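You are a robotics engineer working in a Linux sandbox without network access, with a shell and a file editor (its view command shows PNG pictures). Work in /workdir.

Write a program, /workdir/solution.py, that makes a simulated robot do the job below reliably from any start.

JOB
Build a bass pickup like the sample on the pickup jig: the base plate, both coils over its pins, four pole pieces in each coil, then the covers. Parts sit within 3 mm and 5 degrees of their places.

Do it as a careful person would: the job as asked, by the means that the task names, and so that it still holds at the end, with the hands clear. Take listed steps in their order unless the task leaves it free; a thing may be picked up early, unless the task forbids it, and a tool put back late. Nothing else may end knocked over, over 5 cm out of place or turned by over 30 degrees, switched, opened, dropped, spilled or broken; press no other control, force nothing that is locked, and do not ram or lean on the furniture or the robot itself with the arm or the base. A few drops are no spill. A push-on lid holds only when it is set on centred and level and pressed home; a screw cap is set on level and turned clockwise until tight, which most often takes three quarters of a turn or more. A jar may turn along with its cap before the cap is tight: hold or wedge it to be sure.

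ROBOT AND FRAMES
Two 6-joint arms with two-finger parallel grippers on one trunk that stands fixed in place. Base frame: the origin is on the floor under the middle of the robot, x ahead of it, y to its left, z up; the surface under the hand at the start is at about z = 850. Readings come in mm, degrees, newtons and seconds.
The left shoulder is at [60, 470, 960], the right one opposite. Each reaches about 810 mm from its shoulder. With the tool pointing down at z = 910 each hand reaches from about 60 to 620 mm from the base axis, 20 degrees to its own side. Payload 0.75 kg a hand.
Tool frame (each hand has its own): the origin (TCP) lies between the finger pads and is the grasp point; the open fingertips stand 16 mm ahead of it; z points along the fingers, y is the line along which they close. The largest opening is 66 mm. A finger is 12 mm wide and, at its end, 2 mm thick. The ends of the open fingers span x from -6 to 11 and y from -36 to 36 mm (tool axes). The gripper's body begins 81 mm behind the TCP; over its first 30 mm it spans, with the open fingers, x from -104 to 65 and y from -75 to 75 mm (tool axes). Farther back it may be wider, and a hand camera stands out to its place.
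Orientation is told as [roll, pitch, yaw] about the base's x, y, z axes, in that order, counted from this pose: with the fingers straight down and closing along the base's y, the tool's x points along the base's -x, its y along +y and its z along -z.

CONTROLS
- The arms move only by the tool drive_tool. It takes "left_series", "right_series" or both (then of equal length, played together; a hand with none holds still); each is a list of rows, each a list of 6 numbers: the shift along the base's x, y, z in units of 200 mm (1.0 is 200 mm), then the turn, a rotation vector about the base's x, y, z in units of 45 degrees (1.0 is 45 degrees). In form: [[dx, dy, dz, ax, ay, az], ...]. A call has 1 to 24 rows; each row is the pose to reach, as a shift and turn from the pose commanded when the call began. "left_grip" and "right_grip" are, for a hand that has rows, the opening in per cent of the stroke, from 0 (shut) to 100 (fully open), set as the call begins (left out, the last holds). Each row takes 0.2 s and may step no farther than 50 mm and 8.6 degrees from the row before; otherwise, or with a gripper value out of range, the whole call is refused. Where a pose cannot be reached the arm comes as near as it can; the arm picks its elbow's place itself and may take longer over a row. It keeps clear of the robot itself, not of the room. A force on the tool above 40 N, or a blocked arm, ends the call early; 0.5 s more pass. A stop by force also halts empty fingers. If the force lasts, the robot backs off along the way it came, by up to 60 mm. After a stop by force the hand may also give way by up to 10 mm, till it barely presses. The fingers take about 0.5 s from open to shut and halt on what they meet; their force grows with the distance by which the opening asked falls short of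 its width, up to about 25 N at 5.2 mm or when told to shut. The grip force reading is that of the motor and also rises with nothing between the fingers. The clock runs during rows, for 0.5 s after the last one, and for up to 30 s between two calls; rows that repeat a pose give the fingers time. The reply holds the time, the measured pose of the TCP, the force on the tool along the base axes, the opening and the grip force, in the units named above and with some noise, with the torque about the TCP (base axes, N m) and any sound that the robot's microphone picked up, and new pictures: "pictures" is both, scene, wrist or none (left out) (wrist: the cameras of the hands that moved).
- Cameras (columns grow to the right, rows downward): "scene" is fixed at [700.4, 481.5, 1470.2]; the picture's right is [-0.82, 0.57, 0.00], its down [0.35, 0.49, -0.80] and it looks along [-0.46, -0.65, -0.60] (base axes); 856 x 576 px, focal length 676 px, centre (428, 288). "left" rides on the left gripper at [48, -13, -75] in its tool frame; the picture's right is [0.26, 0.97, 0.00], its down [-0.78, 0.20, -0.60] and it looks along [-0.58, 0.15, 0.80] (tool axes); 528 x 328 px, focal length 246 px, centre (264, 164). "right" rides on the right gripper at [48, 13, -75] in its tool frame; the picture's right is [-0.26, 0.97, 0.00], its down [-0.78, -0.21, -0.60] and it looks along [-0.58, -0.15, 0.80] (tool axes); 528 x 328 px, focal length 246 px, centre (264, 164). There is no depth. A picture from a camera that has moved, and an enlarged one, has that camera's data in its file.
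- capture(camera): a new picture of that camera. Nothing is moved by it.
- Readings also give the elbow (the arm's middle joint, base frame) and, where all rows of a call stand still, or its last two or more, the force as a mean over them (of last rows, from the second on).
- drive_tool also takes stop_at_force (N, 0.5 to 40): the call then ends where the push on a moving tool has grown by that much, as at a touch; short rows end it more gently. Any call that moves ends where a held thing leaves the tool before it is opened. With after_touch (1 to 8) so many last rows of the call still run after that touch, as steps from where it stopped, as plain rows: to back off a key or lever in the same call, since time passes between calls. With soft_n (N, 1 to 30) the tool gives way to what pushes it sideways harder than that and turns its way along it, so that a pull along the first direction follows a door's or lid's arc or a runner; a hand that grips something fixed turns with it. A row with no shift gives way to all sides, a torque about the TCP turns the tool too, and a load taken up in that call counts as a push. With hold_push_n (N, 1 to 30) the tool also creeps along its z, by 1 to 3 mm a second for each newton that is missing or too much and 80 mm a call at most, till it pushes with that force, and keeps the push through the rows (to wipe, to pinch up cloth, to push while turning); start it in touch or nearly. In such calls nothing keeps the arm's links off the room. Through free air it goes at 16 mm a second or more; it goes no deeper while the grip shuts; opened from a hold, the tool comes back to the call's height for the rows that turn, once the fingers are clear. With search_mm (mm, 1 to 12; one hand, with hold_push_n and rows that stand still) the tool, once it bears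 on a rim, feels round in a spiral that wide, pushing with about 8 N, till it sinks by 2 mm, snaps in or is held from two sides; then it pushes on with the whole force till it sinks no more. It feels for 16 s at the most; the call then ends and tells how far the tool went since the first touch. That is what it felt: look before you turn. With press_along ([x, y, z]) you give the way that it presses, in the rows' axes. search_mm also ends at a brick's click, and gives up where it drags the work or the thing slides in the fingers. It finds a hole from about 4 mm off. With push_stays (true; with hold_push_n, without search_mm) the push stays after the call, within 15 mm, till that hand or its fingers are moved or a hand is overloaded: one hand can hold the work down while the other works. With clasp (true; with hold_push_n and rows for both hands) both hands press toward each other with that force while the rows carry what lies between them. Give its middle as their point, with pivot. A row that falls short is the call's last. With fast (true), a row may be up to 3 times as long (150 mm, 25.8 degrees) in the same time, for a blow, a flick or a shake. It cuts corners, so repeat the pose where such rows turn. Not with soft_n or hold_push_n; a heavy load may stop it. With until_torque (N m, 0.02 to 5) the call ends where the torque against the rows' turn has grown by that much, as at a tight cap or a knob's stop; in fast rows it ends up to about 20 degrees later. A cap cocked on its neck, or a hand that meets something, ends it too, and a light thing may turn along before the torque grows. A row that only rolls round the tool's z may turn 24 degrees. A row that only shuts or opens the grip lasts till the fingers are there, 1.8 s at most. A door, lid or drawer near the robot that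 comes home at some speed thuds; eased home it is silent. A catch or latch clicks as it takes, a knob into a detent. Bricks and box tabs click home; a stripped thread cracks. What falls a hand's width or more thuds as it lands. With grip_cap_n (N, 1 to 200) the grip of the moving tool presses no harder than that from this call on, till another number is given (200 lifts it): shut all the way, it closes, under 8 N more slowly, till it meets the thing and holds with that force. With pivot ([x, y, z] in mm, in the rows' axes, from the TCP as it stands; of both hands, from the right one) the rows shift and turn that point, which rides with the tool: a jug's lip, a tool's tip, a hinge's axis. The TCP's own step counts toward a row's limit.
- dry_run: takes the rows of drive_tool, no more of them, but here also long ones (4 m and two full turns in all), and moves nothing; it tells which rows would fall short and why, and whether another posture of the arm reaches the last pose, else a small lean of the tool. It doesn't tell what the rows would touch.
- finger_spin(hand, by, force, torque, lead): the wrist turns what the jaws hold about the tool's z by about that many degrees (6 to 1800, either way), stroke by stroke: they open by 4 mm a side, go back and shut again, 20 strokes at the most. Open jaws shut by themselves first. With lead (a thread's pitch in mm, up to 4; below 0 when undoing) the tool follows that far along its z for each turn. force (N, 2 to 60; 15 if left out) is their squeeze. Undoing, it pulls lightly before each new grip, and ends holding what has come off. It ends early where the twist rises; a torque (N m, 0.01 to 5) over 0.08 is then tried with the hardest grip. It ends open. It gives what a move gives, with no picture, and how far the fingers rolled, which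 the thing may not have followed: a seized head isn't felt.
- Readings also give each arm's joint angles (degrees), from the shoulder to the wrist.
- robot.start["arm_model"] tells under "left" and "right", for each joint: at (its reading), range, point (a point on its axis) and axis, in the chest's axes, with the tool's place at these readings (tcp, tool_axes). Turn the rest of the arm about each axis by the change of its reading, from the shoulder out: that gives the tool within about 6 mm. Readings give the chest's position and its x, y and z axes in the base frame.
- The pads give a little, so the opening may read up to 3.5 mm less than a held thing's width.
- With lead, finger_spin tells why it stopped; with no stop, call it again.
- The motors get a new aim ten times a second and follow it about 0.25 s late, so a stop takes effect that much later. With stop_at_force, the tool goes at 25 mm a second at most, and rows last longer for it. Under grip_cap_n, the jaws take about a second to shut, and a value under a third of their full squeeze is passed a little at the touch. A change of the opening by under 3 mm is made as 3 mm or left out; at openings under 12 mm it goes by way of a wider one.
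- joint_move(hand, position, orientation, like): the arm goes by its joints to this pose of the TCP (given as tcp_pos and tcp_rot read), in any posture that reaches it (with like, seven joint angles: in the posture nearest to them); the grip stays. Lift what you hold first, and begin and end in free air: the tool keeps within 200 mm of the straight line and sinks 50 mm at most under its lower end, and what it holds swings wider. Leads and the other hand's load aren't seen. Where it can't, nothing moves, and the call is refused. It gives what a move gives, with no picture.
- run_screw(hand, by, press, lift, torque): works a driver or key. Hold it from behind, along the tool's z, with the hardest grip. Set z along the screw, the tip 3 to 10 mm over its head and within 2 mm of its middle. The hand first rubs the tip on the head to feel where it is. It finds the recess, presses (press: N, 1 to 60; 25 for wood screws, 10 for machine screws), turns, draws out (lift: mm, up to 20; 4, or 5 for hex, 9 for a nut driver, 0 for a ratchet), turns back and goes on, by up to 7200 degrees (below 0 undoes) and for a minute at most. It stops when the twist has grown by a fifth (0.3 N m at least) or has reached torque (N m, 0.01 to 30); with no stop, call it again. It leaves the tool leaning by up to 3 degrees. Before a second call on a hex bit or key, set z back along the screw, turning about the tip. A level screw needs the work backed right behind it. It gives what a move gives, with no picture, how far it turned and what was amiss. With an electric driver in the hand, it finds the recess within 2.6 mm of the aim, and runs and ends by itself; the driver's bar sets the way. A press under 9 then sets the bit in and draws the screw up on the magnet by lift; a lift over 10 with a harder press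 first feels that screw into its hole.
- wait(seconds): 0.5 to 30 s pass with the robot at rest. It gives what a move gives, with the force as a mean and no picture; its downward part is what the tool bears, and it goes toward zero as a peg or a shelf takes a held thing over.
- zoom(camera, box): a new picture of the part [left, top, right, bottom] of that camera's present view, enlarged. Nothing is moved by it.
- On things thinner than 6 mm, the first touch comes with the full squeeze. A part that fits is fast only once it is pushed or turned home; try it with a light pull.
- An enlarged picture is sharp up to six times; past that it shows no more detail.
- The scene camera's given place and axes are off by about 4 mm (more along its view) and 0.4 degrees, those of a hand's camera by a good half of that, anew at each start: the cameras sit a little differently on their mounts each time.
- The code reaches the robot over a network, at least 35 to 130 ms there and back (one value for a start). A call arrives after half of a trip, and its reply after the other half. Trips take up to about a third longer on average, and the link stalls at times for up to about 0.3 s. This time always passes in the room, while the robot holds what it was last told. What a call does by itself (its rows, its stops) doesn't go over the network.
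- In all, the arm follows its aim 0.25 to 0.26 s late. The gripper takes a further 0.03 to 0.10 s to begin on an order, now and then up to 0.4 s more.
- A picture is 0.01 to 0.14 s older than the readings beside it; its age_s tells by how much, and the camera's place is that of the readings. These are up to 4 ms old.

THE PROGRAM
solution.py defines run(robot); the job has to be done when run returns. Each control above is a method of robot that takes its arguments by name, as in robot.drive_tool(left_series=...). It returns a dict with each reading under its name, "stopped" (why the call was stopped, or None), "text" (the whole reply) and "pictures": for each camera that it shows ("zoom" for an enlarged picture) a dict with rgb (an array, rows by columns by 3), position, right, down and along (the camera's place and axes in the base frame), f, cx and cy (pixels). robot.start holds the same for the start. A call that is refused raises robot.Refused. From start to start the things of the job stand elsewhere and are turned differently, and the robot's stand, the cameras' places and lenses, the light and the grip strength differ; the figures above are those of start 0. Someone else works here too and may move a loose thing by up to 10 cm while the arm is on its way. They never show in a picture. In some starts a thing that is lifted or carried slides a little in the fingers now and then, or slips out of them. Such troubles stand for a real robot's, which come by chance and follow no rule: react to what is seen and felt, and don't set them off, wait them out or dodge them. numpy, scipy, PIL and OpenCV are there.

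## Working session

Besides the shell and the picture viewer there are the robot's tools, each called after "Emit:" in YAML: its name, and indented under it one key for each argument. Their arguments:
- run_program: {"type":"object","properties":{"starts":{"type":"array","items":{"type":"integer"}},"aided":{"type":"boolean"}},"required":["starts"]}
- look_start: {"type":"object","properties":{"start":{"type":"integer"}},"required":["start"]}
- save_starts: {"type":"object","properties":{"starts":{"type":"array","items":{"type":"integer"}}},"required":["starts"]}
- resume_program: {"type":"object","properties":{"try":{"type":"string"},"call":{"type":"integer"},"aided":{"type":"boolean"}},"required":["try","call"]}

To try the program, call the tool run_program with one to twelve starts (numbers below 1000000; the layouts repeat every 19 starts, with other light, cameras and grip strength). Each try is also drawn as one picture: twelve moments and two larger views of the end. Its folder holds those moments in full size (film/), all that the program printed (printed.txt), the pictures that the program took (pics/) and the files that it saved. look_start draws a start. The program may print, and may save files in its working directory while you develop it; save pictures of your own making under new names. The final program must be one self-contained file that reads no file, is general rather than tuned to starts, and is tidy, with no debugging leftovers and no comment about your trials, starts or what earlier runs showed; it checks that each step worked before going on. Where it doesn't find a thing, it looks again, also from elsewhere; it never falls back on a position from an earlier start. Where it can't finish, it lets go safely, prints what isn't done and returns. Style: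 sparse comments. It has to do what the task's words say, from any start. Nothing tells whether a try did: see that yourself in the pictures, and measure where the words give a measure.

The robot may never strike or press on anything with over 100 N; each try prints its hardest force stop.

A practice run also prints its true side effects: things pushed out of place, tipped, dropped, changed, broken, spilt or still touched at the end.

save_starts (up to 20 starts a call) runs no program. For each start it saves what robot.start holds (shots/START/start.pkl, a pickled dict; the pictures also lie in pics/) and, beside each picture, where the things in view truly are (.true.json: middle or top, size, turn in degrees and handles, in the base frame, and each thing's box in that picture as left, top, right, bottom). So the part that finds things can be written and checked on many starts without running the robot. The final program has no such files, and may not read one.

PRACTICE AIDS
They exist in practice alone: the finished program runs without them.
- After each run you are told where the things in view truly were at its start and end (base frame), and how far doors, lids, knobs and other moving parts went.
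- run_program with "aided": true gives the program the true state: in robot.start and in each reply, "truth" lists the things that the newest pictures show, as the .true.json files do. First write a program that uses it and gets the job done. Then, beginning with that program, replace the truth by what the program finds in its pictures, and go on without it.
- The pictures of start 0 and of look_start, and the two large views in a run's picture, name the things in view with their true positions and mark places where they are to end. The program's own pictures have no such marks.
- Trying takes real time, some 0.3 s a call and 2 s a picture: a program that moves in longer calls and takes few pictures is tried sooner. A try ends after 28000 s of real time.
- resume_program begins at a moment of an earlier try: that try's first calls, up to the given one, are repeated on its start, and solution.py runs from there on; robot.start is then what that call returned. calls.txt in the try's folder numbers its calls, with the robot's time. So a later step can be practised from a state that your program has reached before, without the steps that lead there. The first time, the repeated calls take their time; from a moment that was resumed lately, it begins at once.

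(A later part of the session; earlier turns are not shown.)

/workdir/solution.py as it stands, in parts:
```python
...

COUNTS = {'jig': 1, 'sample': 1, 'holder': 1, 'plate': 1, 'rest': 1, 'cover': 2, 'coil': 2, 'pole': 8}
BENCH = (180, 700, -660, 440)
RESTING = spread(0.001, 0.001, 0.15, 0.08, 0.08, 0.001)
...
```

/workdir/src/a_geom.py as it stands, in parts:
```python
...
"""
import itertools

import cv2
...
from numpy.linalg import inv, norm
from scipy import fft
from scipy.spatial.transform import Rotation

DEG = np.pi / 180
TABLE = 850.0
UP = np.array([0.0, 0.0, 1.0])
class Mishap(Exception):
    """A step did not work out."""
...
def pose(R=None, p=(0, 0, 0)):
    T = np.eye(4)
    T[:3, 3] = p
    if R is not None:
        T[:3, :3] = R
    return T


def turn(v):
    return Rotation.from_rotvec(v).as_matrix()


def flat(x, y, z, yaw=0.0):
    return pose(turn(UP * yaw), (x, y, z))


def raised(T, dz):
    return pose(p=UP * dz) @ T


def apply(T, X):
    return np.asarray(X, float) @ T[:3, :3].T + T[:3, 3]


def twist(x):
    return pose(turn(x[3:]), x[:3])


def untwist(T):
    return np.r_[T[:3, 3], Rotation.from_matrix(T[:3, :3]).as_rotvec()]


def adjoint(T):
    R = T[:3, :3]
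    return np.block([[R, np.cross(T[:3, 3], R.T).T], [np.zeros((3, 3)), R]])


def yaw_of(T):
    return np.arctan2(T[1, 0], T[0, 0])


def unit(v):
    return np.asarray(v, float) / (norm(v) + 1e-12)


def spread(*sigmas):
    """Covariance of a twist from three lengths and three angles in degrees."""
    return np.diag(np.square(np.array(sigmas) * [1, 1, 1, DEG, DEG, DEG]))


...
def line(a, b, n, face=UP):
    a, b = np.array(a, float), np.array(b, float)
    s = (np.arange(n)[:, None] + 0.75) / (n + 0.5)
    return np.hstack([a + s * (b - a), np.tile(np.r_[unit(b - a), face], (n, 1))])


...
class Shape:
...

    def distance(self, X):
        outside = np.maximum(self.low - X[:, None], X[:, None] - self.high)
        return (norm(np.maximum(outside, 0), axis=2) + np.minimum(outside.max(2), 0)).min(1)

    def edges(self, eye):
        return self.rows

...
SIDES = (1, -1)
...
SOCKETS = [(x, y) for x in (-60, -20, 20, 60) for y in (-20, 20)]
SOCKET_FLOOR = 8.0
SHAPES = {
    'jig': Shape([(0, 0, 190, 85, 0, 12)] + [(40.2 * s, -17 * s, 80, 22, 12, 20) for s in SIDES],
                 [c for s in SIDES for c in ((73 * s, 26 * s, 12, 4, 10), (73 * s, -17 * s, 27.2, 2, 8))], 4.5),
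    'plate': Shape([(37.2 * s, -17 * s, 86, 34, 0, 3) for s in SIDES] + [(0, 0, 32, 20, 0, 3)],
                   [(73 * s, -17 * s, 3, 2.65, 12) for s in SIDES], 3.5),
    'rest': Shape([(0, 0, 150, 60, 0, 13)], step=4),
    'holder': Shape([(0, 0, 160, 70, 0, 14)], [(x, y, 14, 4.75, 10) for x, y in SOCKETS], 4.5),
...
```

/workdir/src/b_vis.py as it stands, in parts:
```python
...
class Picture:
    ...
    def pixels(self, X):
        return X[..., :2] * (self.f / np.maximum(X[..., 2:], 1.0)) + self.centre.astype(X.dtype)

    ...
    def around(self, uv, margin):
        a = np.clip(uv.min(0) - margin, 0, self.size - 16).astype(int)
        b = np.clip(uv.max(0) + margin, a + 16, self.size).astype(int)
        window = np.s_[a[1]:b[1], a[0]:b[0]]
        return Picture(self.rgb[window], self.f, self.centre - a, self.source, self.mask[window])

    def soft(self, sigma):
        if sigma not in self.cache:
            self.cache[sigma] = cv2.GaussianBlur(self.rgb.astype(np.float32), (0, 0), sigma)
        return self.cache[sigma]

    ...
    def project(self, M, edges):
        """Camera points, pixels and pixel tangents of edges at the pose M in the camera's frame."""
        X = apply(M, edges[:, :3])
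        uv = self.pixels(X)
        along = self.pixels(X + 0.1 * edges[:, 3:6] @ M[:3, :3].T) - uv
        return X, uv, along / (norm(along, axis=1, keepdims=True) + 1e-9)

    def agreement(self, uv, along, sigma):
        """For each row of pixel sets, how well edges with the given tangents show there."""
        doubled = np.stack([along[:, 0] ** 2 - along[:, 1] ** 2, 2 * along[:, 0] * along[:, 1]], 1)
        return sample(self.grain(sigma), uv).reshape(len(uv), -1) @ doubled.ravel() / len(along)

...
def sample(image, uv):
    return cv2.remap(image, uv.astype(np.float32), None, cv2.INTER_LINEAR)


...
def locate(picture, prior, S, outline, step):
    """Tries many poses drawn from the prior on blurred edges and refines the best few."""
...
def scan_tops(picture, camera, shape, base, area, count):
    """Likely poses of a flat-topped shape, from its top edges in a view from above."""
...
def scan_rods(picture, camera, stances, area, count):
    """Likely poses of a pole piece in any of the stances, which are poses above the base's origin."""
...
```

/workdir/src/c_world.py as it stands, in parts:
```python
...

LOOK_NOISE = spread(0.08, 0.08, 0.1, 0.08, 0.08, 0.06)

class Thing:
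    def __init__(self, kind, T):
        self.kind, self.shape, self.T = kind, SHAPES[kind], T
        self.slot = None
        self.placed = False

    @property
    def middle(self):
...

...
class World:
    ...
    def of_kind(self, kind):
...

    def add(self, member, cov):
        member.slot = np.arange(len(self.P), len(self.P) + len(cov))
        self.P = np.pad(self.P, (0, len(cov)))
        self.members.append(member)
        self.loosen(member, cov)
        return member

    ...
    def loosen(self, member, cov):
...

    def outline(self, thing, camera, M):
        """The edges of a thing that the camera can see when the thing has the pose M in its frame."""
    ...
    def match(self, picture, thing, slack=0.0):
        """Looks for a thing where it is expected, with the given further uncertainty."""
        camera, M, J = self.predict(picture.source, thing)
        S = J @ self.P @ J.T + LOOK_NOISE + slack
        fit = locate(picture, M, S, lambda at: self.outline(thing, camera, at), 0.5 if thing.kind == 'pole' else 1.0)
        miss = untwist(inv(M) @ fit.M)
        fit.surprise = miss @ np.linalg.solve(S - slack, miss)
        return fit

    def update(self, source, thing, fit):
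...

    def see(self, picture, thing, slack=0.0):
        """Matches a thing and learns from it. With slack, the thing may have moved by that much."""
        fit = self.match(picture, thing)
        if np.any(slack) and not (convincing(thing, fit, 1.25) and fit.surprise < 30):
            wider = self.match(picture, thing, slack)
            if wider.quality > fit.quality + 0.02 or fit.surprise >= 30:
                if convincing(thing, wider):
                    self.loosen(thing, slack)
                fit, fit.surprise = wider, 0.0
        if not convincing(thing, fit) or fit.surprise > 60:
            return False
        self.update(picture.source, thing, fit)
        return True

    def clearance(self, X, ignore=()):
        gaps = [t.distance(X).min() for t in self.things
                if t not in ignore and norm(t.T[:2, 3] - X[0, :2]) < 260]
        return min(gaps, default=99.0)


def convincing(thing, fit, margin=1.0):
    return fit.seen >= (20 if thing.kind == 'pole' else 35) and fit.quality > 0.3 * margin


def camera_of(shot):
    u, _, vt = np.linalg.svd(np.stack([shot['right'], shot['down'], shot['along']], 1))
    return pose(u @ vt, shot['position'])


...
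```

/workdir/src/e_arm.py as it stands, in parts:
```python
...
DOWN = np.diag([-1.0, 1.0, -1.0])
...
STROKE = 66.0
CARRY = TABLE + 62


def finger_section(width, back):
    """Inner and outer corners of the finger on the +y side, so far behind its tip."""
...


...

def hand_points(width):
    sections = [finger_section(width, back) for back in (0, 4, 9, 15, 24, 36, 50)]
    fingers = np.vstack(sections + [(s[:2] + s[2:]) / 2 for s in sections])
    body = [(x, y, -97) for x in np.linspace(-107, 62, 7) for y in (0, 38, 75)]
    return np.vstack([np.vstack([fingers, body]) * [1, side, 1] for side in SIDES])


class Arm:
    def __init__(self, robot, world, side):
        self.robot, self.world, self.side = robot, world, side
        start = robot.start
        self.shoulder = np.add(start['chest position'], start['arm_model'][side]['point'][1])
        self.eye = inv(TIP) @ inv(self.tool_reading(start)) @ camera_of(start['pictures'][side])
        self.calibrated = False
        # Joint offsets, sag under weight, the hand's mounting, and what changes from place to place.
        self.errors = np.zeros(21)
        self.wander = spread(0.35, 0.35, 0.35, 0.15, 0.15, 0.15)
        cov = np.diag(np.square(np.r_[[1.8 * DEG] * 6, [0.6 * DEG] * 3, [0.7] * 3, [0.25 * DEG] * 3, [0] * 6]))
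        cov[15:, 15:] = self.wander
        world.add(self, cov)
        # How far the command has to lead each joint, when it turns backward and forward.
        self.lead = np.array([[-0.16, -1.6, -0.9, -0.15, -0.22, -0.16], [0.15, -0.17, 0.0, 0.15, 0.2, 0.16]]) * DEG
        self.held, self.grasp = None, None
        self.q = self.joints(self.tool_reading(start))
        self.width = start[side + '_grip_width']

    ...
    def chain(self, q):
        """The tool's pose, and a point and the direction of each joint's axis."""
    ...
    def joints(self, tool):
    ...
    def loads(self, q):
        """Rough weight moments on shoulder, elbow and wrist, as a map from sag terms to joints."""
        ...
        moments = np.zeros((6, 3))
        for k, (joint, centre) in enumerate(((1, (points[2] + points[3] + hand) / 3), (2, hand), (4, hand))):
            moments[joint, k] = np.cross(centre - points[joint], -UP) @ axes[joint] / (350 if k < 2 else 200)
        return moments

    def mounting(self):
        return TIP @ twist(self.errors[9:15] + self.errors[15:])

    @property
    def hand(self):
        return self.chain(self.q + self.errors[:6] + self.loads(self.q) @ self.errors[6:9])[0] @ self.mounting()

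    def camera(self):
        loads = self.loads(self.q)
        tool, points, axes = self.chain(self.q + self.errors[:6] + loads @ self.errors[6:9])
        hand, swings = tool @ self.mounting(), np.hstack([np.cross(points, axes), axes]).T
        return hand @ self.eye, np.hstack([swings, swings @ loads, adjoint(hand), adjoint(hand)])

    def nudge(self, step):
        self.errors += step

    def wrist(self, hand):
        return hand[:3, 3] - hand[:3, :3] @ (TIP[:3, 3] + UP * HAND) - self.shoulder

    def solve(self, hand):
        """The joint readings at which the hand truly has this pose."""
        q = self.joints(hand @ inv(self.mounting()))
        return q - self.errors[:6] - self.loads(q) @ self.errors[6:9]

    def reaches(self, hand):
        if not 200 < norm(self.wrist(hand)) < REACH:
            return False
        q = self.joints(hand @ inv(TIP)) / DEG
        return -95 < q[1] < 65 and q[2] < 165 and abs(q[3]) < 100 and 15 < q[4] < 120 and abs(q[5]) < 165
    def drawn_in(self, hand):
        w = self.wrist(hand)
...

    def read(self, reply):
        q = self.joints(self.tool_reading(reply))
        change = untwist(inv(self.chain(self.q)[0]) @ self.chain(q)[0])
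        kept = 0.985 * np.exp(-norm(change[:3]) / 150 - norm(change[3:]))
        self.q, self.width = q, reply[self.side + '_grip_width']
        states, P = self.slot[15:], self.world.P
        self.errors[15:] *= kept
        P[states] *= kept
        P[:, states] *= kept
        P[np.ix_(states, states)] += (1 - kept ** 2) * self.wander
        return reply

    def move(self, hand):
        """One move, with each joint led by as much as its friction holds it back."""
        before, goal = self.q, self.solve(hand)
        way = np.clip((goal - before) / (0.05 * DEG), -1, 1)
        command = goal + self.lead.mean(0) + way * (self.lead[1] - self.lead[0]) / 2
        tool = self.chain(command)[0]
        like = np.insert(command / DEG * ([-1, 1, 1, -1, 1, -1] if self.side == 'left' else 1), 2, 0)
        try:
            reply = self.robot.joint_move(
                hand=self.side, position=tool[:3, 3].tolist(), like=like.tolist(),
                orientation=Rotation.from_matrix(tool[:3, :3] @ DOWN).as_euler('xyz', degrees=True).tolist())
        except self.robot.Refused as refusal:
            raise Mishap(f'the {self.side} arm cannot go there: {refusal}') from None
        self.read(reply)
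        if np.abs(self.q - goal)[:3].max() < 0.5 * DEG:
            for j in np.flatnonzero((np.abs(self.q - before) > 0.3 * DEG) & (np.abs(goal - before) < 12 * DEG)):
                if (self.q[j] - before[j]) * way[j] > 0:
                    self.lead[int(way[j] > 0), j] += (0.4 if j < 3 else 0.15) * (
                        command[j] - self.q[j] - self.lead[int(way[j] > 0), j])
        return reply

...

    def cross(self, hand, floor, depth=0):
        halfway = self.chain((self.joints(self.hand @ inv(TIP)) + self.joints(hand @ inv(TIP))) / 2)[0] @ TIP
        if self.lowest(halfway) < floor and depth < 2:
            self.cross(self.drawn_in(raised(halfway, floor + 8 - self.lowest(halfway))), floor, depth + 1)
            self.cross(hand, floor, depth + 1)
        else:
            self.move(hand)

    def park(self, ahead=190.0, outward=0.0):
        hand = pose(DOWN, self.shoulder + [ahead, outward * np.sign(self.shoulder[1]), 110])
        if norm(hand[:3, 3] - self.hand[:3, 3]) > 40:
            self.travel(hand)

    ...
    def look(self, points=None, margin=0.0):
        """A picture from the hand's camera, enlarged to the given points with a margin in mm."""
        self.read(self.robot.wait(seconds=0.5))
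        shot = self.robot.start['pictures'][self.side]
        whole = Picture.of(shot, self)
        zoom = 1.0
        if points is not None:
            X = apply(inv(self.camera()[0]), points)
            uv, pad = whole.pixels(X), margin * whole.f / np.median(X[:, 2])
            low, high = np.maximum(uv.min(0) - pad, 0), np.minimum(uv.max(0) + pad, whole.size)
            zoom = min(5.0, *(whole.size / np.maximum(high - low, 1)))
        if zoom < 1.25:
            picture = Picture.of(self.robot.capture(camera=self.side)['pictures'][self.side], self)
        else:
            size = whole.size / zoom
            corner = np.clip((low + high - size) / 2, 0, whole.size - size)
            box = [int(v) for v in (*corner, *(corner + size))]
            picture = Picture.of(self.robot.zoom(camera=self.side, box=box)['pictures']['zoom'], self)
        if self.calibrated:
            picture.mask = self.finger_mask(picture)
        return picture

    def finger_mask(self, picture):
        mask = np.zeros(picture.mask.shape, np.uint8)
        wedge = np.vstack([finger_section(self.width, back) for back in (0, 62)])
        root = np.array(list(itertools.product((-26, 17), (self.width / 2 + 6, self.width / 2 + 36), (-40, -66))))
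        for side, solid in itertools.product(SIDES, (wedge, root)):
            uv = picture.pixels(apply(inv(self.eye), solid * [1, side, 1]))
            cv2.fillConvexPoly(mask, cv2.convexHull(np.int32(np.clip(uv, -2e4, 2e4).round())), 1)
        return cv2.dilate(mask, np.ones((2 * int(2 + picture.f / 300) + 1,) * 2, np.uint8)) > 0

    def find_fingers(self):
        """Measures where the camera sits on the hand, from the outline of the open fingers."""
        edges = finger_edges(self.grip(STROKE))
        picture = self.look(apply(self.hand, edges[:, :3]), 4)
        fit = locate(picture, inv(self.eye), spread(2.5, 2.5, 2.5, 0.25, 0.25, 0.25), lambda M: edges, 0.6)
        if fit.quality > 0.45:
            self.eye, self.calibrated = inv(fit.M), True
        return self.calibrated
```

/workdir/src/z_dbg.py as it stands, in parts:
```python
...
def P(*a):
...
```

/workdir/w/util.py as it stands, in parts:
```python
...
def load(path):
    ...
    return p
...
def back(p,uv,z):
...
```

View /workdir/start0/pics/000_scene.png

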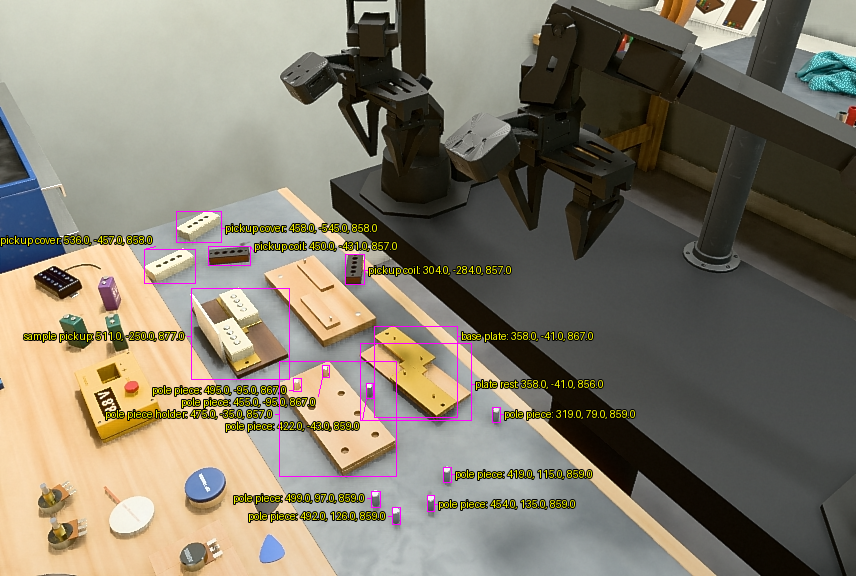

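```bash
cd /workdir; cp -r src src_v1; cd src
python3 - <<'E'
import re
def sub(f,a,b):
    s=open(f).read(); assert s.count(a)==1,(f,a,s.count(a)); open(f,'w').write(s.replace(a,b))
sub('a_geom.py',"from scipy import fft\n","from scipy import fft\nfrom scipy.spatial import ConvexHull\n")
sub('a_geom.py','''def yaw_of(T):''','''def rebased(S, T):
    """The covariance of a twist about the frame T, as one about the frame that T is given in."""
    return adjoint(T) @ S @ adjoint(T).T


def yaw_of(T):''')
sub('a_geom.py','''    def edges(self, eye):
        r, c = self.radius, self.chamfer''','''    def distance(self, X):
        outside = np.c_[norm(X[:, :2], axis=1) - self.radius, np.abs(X[:, 2] - self.length / 2) - self.length / 2]
        return norm(np.maximum(outside, 0), axis=1) + np.minimum(outside.max(1), 0)

    def edges(self, eye):
        r, c = self.radius, self.chamfer''')
sub('a_geom.py',"'rest': Shape([(0, 0, 150, 60, 0, 13)], step=4),","'rest': Shape([(0, 0, 150, 60, 0, 6)] + [(40 * s, -17 * s, 48, 18, 6, 13) for s in SIDES], step=4),")
sub('a_geom.py',"SOCKET_FLOOR = 8.0\n","SOCKET_FLOOR = 8.0\nREST_HEIGHT = 13.0\n")
sub('c_world.py','''        self.slot = None
        self.placed = False
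''','''        self.slot = None
        self.placed = False
        self.failures = 0
''')
sub('c_world.py','''    def nudge(self, step):
        self.T = self.T @ twist(step)

    def distance(self, X):
        return self.shape.distance(apply(inv(self.T), X))
''','''    @property
    def corners(self):
        return apply(self.T, self.shape.corners)

    @property
    def upright(self):
        return abs(self.T[2, 2]) > 0.99

    def nudge(self, step):
        self.T = self.T @ twist(step)

    def own(self, S):
        """A covariance in the base's axes, as one in the thing's frame."""
        return rebased(S, inv(self.T) @ pose(p=self.middle))

    def distance(self, X):
        return self.shape.distance((X - self.T[:3, 3]) @ self.T[:3, :3])
''')
sub('c_world.py','''    def add(self, member, cov):''','''    def lacks(self, kind):
        return len(self.of_kind(kind)) < COUNTS[kind]

    def add(self, member, cov):''')
sub('c_world.py','''LOOK_NOISE =''','''COUNTS = {'jig': 1, 'sample': 1, 'holder': 1, 'plate': 1, 'rest': 1, 'cover': 2, 'coil': 2, 'pole': 8}
LOOK_NOISE =''')
s=open('c_world.py').read()
a=s.index('    def see(self'); b=s.index('def camera_of')
s=s[:a]+'''    def see(self, picture, thing, slack=0.0):
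        """Matches a thing and learns from it. With slack, the thing may have moved by that much."""
        fit, doubtful = self.match(picture, thing), np.any(slack)
        if doubtful and not (convincing(thing, fit, 0.15) and fit.surprise < 30):
            wider = self.match(picture, thing, slack)
            if convincing(thing, wider, 0.07) and (wider.quality > fit.quality + 0.02 or fit.surprise >= 30):
                self.loosen(thing, slack)
                fit, fit.surprise = wider, 0.0
        if not convincing(thing, fit, 0.07 * doubtful) or fit.surprise > 60:
            return False
        self.update(picture.source, thing, fit)
        return True

    def clearance(self, X, ignore=()):
        """The least distance of the points from the things, up to 30 mm."""
        low, high = X.min(0), X.max(0)
        near = [t for t in self.things if t not in ignore
                and np.maximum(low - t.T[:3, 3], t.T[:3, 3] - high).max() < 30 + 0.7 * t.shape.size.max()]
        return min([30.0] + [t.distance(X).min() for t in near])


def convincing(thing, fit, margin=0.0):
    points, quality = (20, 0.27) if thing.kind == 'pole' else (35, 0.35)
    return fit.seen >= points and fit.quality > quality + margin


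'''+s[b:]
open('c_world.py','w').write(s)
E
cat > d_find.py <<'E'


# ---------------------------------------------------------------- finding things

BENCH = (180, 700, -660, 440)
RESTING = spread(0.001, 0.001, 0.15, 0.08, 0.08, 0.001)
PROPPED = spread(1, 1, 2, 7, 7, 5)
ANYWHERE = spread(30, 30, 0, 0, 0, 20)
STANDING = [flat(0, 0, TABLE)]
LYING = [flat(0, 0, TABLE + 4, yaw) @ pose(turn([0, np.pi / 2, 0])) @ pose(p=-9.5 * UP)
         for yaw in np.arange(0, np.pi, np.pi / 12)]
LEANING = [flat(0, 0, 1.7, yaw) @ pose(turn([0, 27 * DEG, 0]), (-1.2, 0, 0)) for yaw in np.arange(0, 2 * np.pi, np.pi / 6)]


def square(point, reach):
    return point[0] - reach, point[0] + reach, point[1] - reach, point[1] + reach


def fill_outline(mask, uv):
    cv2.fillConvexPoly(mask, cv2.convexHull(np.int32(np.clip(uv, -2e4, 2e4).round())), 1)


def unexplained(world, picture):
    """The picture with the edges of the known things masked."""
    camera, mask = picture.source.camera()[0], picture.mask.astype(np.uint8)
    for thing in world.things:
        M = inv(camera) @ thing.T
        edges = world.outline(thing, camera, M)
        if len(edges) and apply(M, thing.shape.corners)[:, 2].min() > 30:
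            scale = picture.f / M[2, 3]
            _, uv, along = picture.project(M, edges)
            if thing.kind in ('jig', 'holder', 'rest', 'plate'):
                for a, b in zip(uv - 2.4 * scale * along, uv + 2.4 * scale * along):
                    cv2.line(mask, tuple(np.int32(a).tolist()), tuple(np.int32(b).tolist()), 1, int(1.5 * scale) + 1)
            else:
                fill_outline(mask, picture.pixels(apply(M, thing.shape.corners)))
    return picture.masked(mask)


def supported(world, thing, eye):
    """The pose moved along the line of sight until the thing rests on whatever is under it."""
    ray = (eye - thing.middle) / (eye - thing.middle)[2]
    heights = np.arange(45.0, 0.0, -1.0)
    feet = np.r_[thing.middle[:2], TABLE - 0.5] + heights[:, None] * ray
    inside = np.any([np.zeros(len(feet), bool)] + [t.distance(feet) < 0 for t in world.things if t.kind != 'pole'], axis=0)
    return pose(p=ray * heights[inside].max(initial=0.0)) @ thing.T


def pole_likeness(world, picture, thing, fit):
    """High only where the end, both flanks and the foot all show, and the end is the lighter part."""
    edges = world.outline(thing, picture.source.camera()[0], fit.M)
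    if len(edges) < 20:
        return 0.0
    _, uv, along = picture.project(fit.M, edges)
    eye = inv(fit.M)[:3, 3]
    near = np.abs(edges[:, 2] - (19 if eye[2] > 9.5 else 0)) < 1
    flank = np.abs(edges[:, 5]) > 0.9
    left = edges[:, :2] @ [-eye[1], eye[0]] > 0
    parts = [near & ~flank & left, near & ~flank & ~left, flank & left, flank & ~left, ~near & ~flank]
    close = picture.around(uv, 25)
    shift = close.centre - picture.centre
    scores = [close.agreement(uv[None, p] + shift, along[p], 0.2 * picture.f / fit.M[2, 3])[0]
              for p in parts if p.sum() >= 4]
    if len(scores) < 4:
        return 0.0
    likeness = np.mean(np.sqrt(np.maximum(scores, 0))) ** 2
    if abs(thing.T[2, 2]) > 0.7:
        body = np.r_[unit(eye[:2]) * 4, 0]
        points = apply(fit.M, [UP * 19, body + UP * 14, body + UP * 10])
        end, *flanks = sample(close.soft(1.0), close.pixels(points)[None])[0].min(1)
        likeness += 0.3 * np.clip((end - np.mean(flanks)) / (end + 10) - 0.15, -0.6, 0.15)
    return likeness


def candidates(world, fresh, kind, area, askew):
    camera, shape = fresh.source.camera()[0], SHAPES[kind]
    if kind == 'rest':
        return [raised(t.T, TABLE - t.T[2, 3]) for t in world.of_kind('plate')]
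    if kind == 'plate':
        return scan_tops(fresh, camera, shape, TABLE + REST_HEIGHT, area, 3)
    if kind == 'sample':
        return [T @ flat(0, 0, 0, yaw) for T in scan_tops(fresh, camera, shape, TABLE, area, 6) for yaw in (0, np.pi)]
    if kind in ('jig', 'holder'):
        return scan_tops(fresh, camera, shape, TABLE, area, 3)
    if kind != 'pole':
        return [supported(world, Thing(kind, T), camera[:3, 3]) for T in scan_tops(fresh, camera, shape, TABLE, area, 6)]
    found = [supported(world, Thing(kind, T), camera[:3, 3]) for stances in [STANDING] + [LYING] * askew
             for T in scan_rods(fresh, camera, stances, area, 30 if area is BENCH else 5)]
    for holder, (x, y) in itertools.product(world.of_kind('holder'), SOCKETS):
        socket = holder.T @ flat(x, y, SOCKET_FLOOR)
        if area[0] < socket[0, 3] < area[1] and area[2] < socket[1, 3] < area[3]:
            found += [socket] + [socket @ T for T in LEANING] * askew
    return found


class Sighting:
    """A guess at a thing, fitted to the picture and rated."""

    def __init__(self, world, picture, kind, T, propped=False):
        self.thing = thing = Thing(kind, T)
        self.slack = RESTING + PROPPED * (propped or 0.1 < abs(T[2, 2]) < 0.99)
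        camera, moves = picture.source.camera()
        errors = adjoint(pose(p=-thing.middle)) @ moves
        _, _, height, roll, pitch, _ = np.diag(errors @ world.P[np.ix_(*[picture.source.slot] * 2)] @ errors.T)
        if kind == 'plate':
            self.slack, height = self.slack + spread(0, 0, 8, 0, 0, 0), height + 50
        ray = np.r_[(camera[:3, 3] - thing.middle) / (camera[2, 3] - thing.middle[2]), 0, 0, 0]
        shift, yaw = {'pole': (0.8, 5), 'rest': (4, 2)}.get(kind, (1.5, 2))
        S = (spread(shift, shift, 0.1, 0.2, 0.2, yaw) + PROPPED * (self.slack[3, 3] > DEG ** 2)
             + np.outer(ray, ray) * (height + 1) + np.diag([0, 0, 0, roll, pitch, 0]))
        self.fit = locate(picture, inv(camera) @ T, thing.own(S), lambda M: world.outline(thing, camera, M), thing.grain)
        self.merit = self.fit.quality if convincing(thing, self.fit, -1) else 0.0
        if kind == 'pole' and self.merit:
            in_socket = any(holder.distance(T[None, :3, 3])[0] < -5 for holder in world.of_kind('holder'))
            self.merit = pole_likeness(world, picture, thing, self.fit) + 0.08 * in_socket
        self.merit -= 0.06 * propped

    def is_new(self, world, eye):
        thing = self.thing
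        core = np.vstack([thing.middle, (thing.corners + thing.middle) / 2])
        ray = unit(thing.middle - eye)
        return (world.clearance(core, world.of_kind('holder') if thing.kind == 'pole' else ()) > 0.5
                and all(norm(np.cross(ray, other.middle - thing.middle)) > 10 for other in world.of_kind(thing.kind)))


def detect(world, picture, kind, area=BENCH, askew=False, least=0.42, avoid=()):
    """Adds missing things of a kind that clearly show in the picture; returns the doubtful places."""
    if not world.lacks(kind):
        return []
    fresh, eye = unexplained(world, picture), picture.source.camera()[0][:3, 3]
    view = fresh if kind == 'pole' else picture
    sightings = [Sighting(world, view, kind, T) for T in candidates(world, fresh, kind, area, askew)]
    sightings.sort(key=lambda s: -s.merit)
    if askew and area is not BENCH:
        sightings += [Sighting(world, view, kind, s.thing.T, True) for s in sightings[:4]]
    hints = []
    for sighting in sorted(sightings, key=lambda s: -s.merit):
        thing = sighting.thing
        if sighting.merit < 0.12 or not world.lacks(kind) or not sighting.is_new(world, eye):
            continue
        if sighting.merit > least and all(norm(thing.middle - spot) > 10 for spot in avoid):
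            world.add(thing, thing.own(sighting.slack + ANYWHERE))
            world.update(picture.source, thing, sighting.fit)
        elif all(norm(thing.middle - hint) > 20 for hint in hints):
            hints.append(thing.middle)
    return hints
E
python3 - <<'E'
def sub(f,a,b):
    s=open(f).read(); assert s.count(a)==1,(f,a,s.count(a)); open(f,'w').write(s.replace(a,b))
sub('b_vis.py','''    def soft(self, sigma):''','''    def masked(self, mask):
        return Picture(self.rgb, self.f, self.centre, self.source, mask > 0)

    def soft(self, sigma):''')
sub('c_world.py','''        self.slot = None
''','''        self.grain = 0.5 if kind == 'pole' else 1.0
        self.slot = None
''')
sub('c_world.py',"self.outline(thing, camera, at), 0.5 if thing.kind == 'pole' else 1.0)","self.outline(thing, camera, at), thing.grain)")
# arm
sub('e_arm.py',"CARRY = TABLE + 62\n",'''CARRY = TABLE + 68
# How far the command has to lead each joint when it turns backward and forward, and more so under load.
LEAD = np.array([[-0.16, -0.13, -0.83, -0.15, -0.25, -0.16], [0.15, 0.23, 0.0, 0.15, 0.2, 0.16]]) * DEG
LEAD_BY_LOAD = np.array([[0, -1.6, 0, 0, 0, 0], [0, -0.53, 0, 0, 0, 0]]) * DEG
''')
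s=open('e_arm.py').read()
a=s.index('def hand_points'); b=s.index('class Arm')
s=s[:a]+'''@functools.lru_cache
def hand_points(width):
    """Points on the fingers, and on the underside of the gripper's body."""
    sections = [finger_section(width, back) for back in (0, 3, 7, 12, 18, 25, 33, 42, 52)]
    fingers = [s[:2] + (s[2:] - s[:2]) * k for s in sections for k in np.linspace(0, 1, 4)]
    body = list(itertools.product(np.linspace(-107, 62, 9), np.linspace(-75, 75, 11), [-97]))
    return np.vstack([f * [1, side, 1] for f in fingers for side in SIDES]), np.array(body)


'''+s[b:]
open('e_arm.py','w').write(s)
sub('a_geom.py',"import itertools\n","import functools\nimport itertools\n")
sub('e_arm.py','''        # How far the command has to lead each joint, when it turns backward and forward.
        self.lead = np.array([[-0.16, -1.6, -0.9, -0.15, -0.22, -0.16], [0.15, -0.17, 0.0, 0.15, 0.2, 0.16]]) * DEG
        self.held, self.grasp = None, None
''','''        self.learned = np.zeros_like(LEAD)
        # The held thing, and the hand's pose in its frame: when it was taken, and as last seen.
        self.held, self.taken, self.grasp = None, None, None
        self.push = 0.0
''')
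sub('e_arm.py',"        self.q, self.width = q, reply[self.side + '_grip_width']\n","        self.q, self.width, self.push = q, reply[self.side + '_grip_width'], reply[self.side + '_force'][2]\n")
s=open('e_arm.py').read()
a=s.index('    def move(self'); b=s.index('    def cross(self')
s=s[:a]+'''    def move(self, hand, free=True):
        """One move, with each joint led by as much as its friction holds it back."""
        before, goal = self.q, self.solve(hand)
        way = np.clip((goal - before) / (0.05 * DEG), -1, 1)
        lead = LEAD + LEAD_BY_LOAD * self.loads(goal)[1, 0] + self.learned
        command = goal + lead.mean(0) + way * (lead[1] - lead[0]) / 2
        tool = self.chain(command)[0]
        like = np.insert(command / DEG * ([-1, 1, 1, -1, 1, -1] if self.side == 'left' else 1), 2, 0)
        try:
            self.read(self.robot.joint_move(
                hand=self.side, position=tool[:3, 3].tolist(), like=like.tolist(),
                orientation=Rotation.from_matrix(tool[:3, :3] @ DOWN).as_euler('xyz', degrees=True).tolist()))
        except self.robot.Refused as refusal:
            raise Mishap(f'the {self.side} arm cannot go there: {refusal}') from None
        asked, made = np.abs(goal - before), (self.q - before) * np.sign(way)
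        for j in np.flatnonzero((asked > 0.04 * DEG) & (asked < 12 * DEG) & free):
            stuck, slid = made[j] < asked[j] / 3, made[j] > 0.3 * DEG
            gain = (0.5 if stuck else 0.4 if slid else 0.2) * (1 if j < 3 else 0.4)
            self.learned[int(way[j] > 0), j] += gain * np.clip(goal[j] - self.q[j], -0.4 * DEG, 0.4 * DEG)
        self.learned = np.clip(self.learned, -0.8 * DEG, 0.8 * DEG)

    def offset(self, hand):
        """Sideways and upward distance from a pose, of the fingertips or the underside of what they hold."""
        points = apply(inv(self.grasp), self.held.shape.corners[::2] * 0.8) if self.held else np.zeros((1, 3))
        miss = apply(self.hand, points) - apply(hand, points)
        return norm(miss[:, :2], axis=1).max(), miss[:, 2].mean()

    def settle(self, hand, within=0.5, tries=3):
        for _ in range(tries):
            aside, above = self.offset(hand)
            if aside < within and abs(above) < 2.5 * within:
                break
            self.move(hand)

    def lower(self, hand):
        """A short move down; tells whether it got there without being held up."""
        self.move(hand, free=False)
        above = self.offset(hand)[1]
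        return above < 1.3 or (above < 2.5 and self.push < 4)

    def rise(self, dz):
        """Straight up; the first move only takes up the play in the joints."""
        hand = self.hand
        for height in [0.6] + [12.0] * (dz > 20) + [dz]:
            self.move(self.drawn_in(raised(hand, height)), free=height > 12)

    def lowest(self, hand):
        points = np.vstack(hand_points(round(self.width)))
        if self.held:
            points = np.vstack([points, apply(inv(self.grasp), self.held.shape.corners)])
        return apply(hand, points)[:, 2].min()

    def travel(self, hand):
        """Up to a safe height, across to above the pose, and down to it."""
        if norm(hand[:2, 3] - self.hand[:2, 3]) > 15 or norm(untwist(inv(hand) @ self.hand)[3:]) > 12 * DEG:
            if self.lowest(self.hand) < CARRY - 8:
                self.move(self.drawn_in(raised(self.hand, CARRY - self.lowest(self.hand))))
            above = self.drawn_in(raised(hand, max(0, CARRY - self.lowest(hand))))
            self.cross(above, min(self.lowest(above), self.lowest(self.hand)) - 6)
            if self.lowest(hand) >= CARRY:
                return
        self.move(self.drawn_in(hand))

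'''+s[b:]
open('e_arm.py','w').write(s)
sub('e_arm.py','''    def park(self, ahead=190.0, outward=0.0):
        hand = pose(DOWN, self.shoulder + [ahead, outward * np.sign(self.shoulder[1]), 110])
''','''    def park(self, swing=0.0):
        hand = flat(*self.shoulder, swing * np.sign(self.shoulder[1])) @ pose(DOWN, (190, 0, 110))
''')
sub('e_arm.py','''            uv = picture.pixels(apply(inv(self.eye), solid * [1, side, 1]))
            cv2.fillConvexPoly(mask, cv2.convexHull(np.int32(np.clip(uv, -2e4, 2e4).round())), 1)
        return cv2.dilate(mask, np.ones((2 * int(2 + picture.f / 300) + 1,) * 2, np.uint8)) > 0''','''            fill_outline(mask, picture.pixels(apply(inv(self.eye), solid * [1, side, 1])))
        return cv2.dilate(mask, np.ones((2 * int(2 + picture.f / 500) + 1,) * 2, np.uint8)) > 0''')
sub('e_arm.py','''        if self.calibrated:
            picture.mask''','''        if self.knows_fingers:
            picture.mask''')
sub('e_arm.py','''        self.calibrated = False
''','''        self.knows_fingers = self.calibrated = False
''')
sub('e_arm.py','''            self.eye, self.calibrated = inv(fit.M), True
        return self.calibrated''','''            self.eye, self.knows_fingers = inv(fit.M), True
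        return self.knows_fingers''')
E
```

```text
(no output)
```

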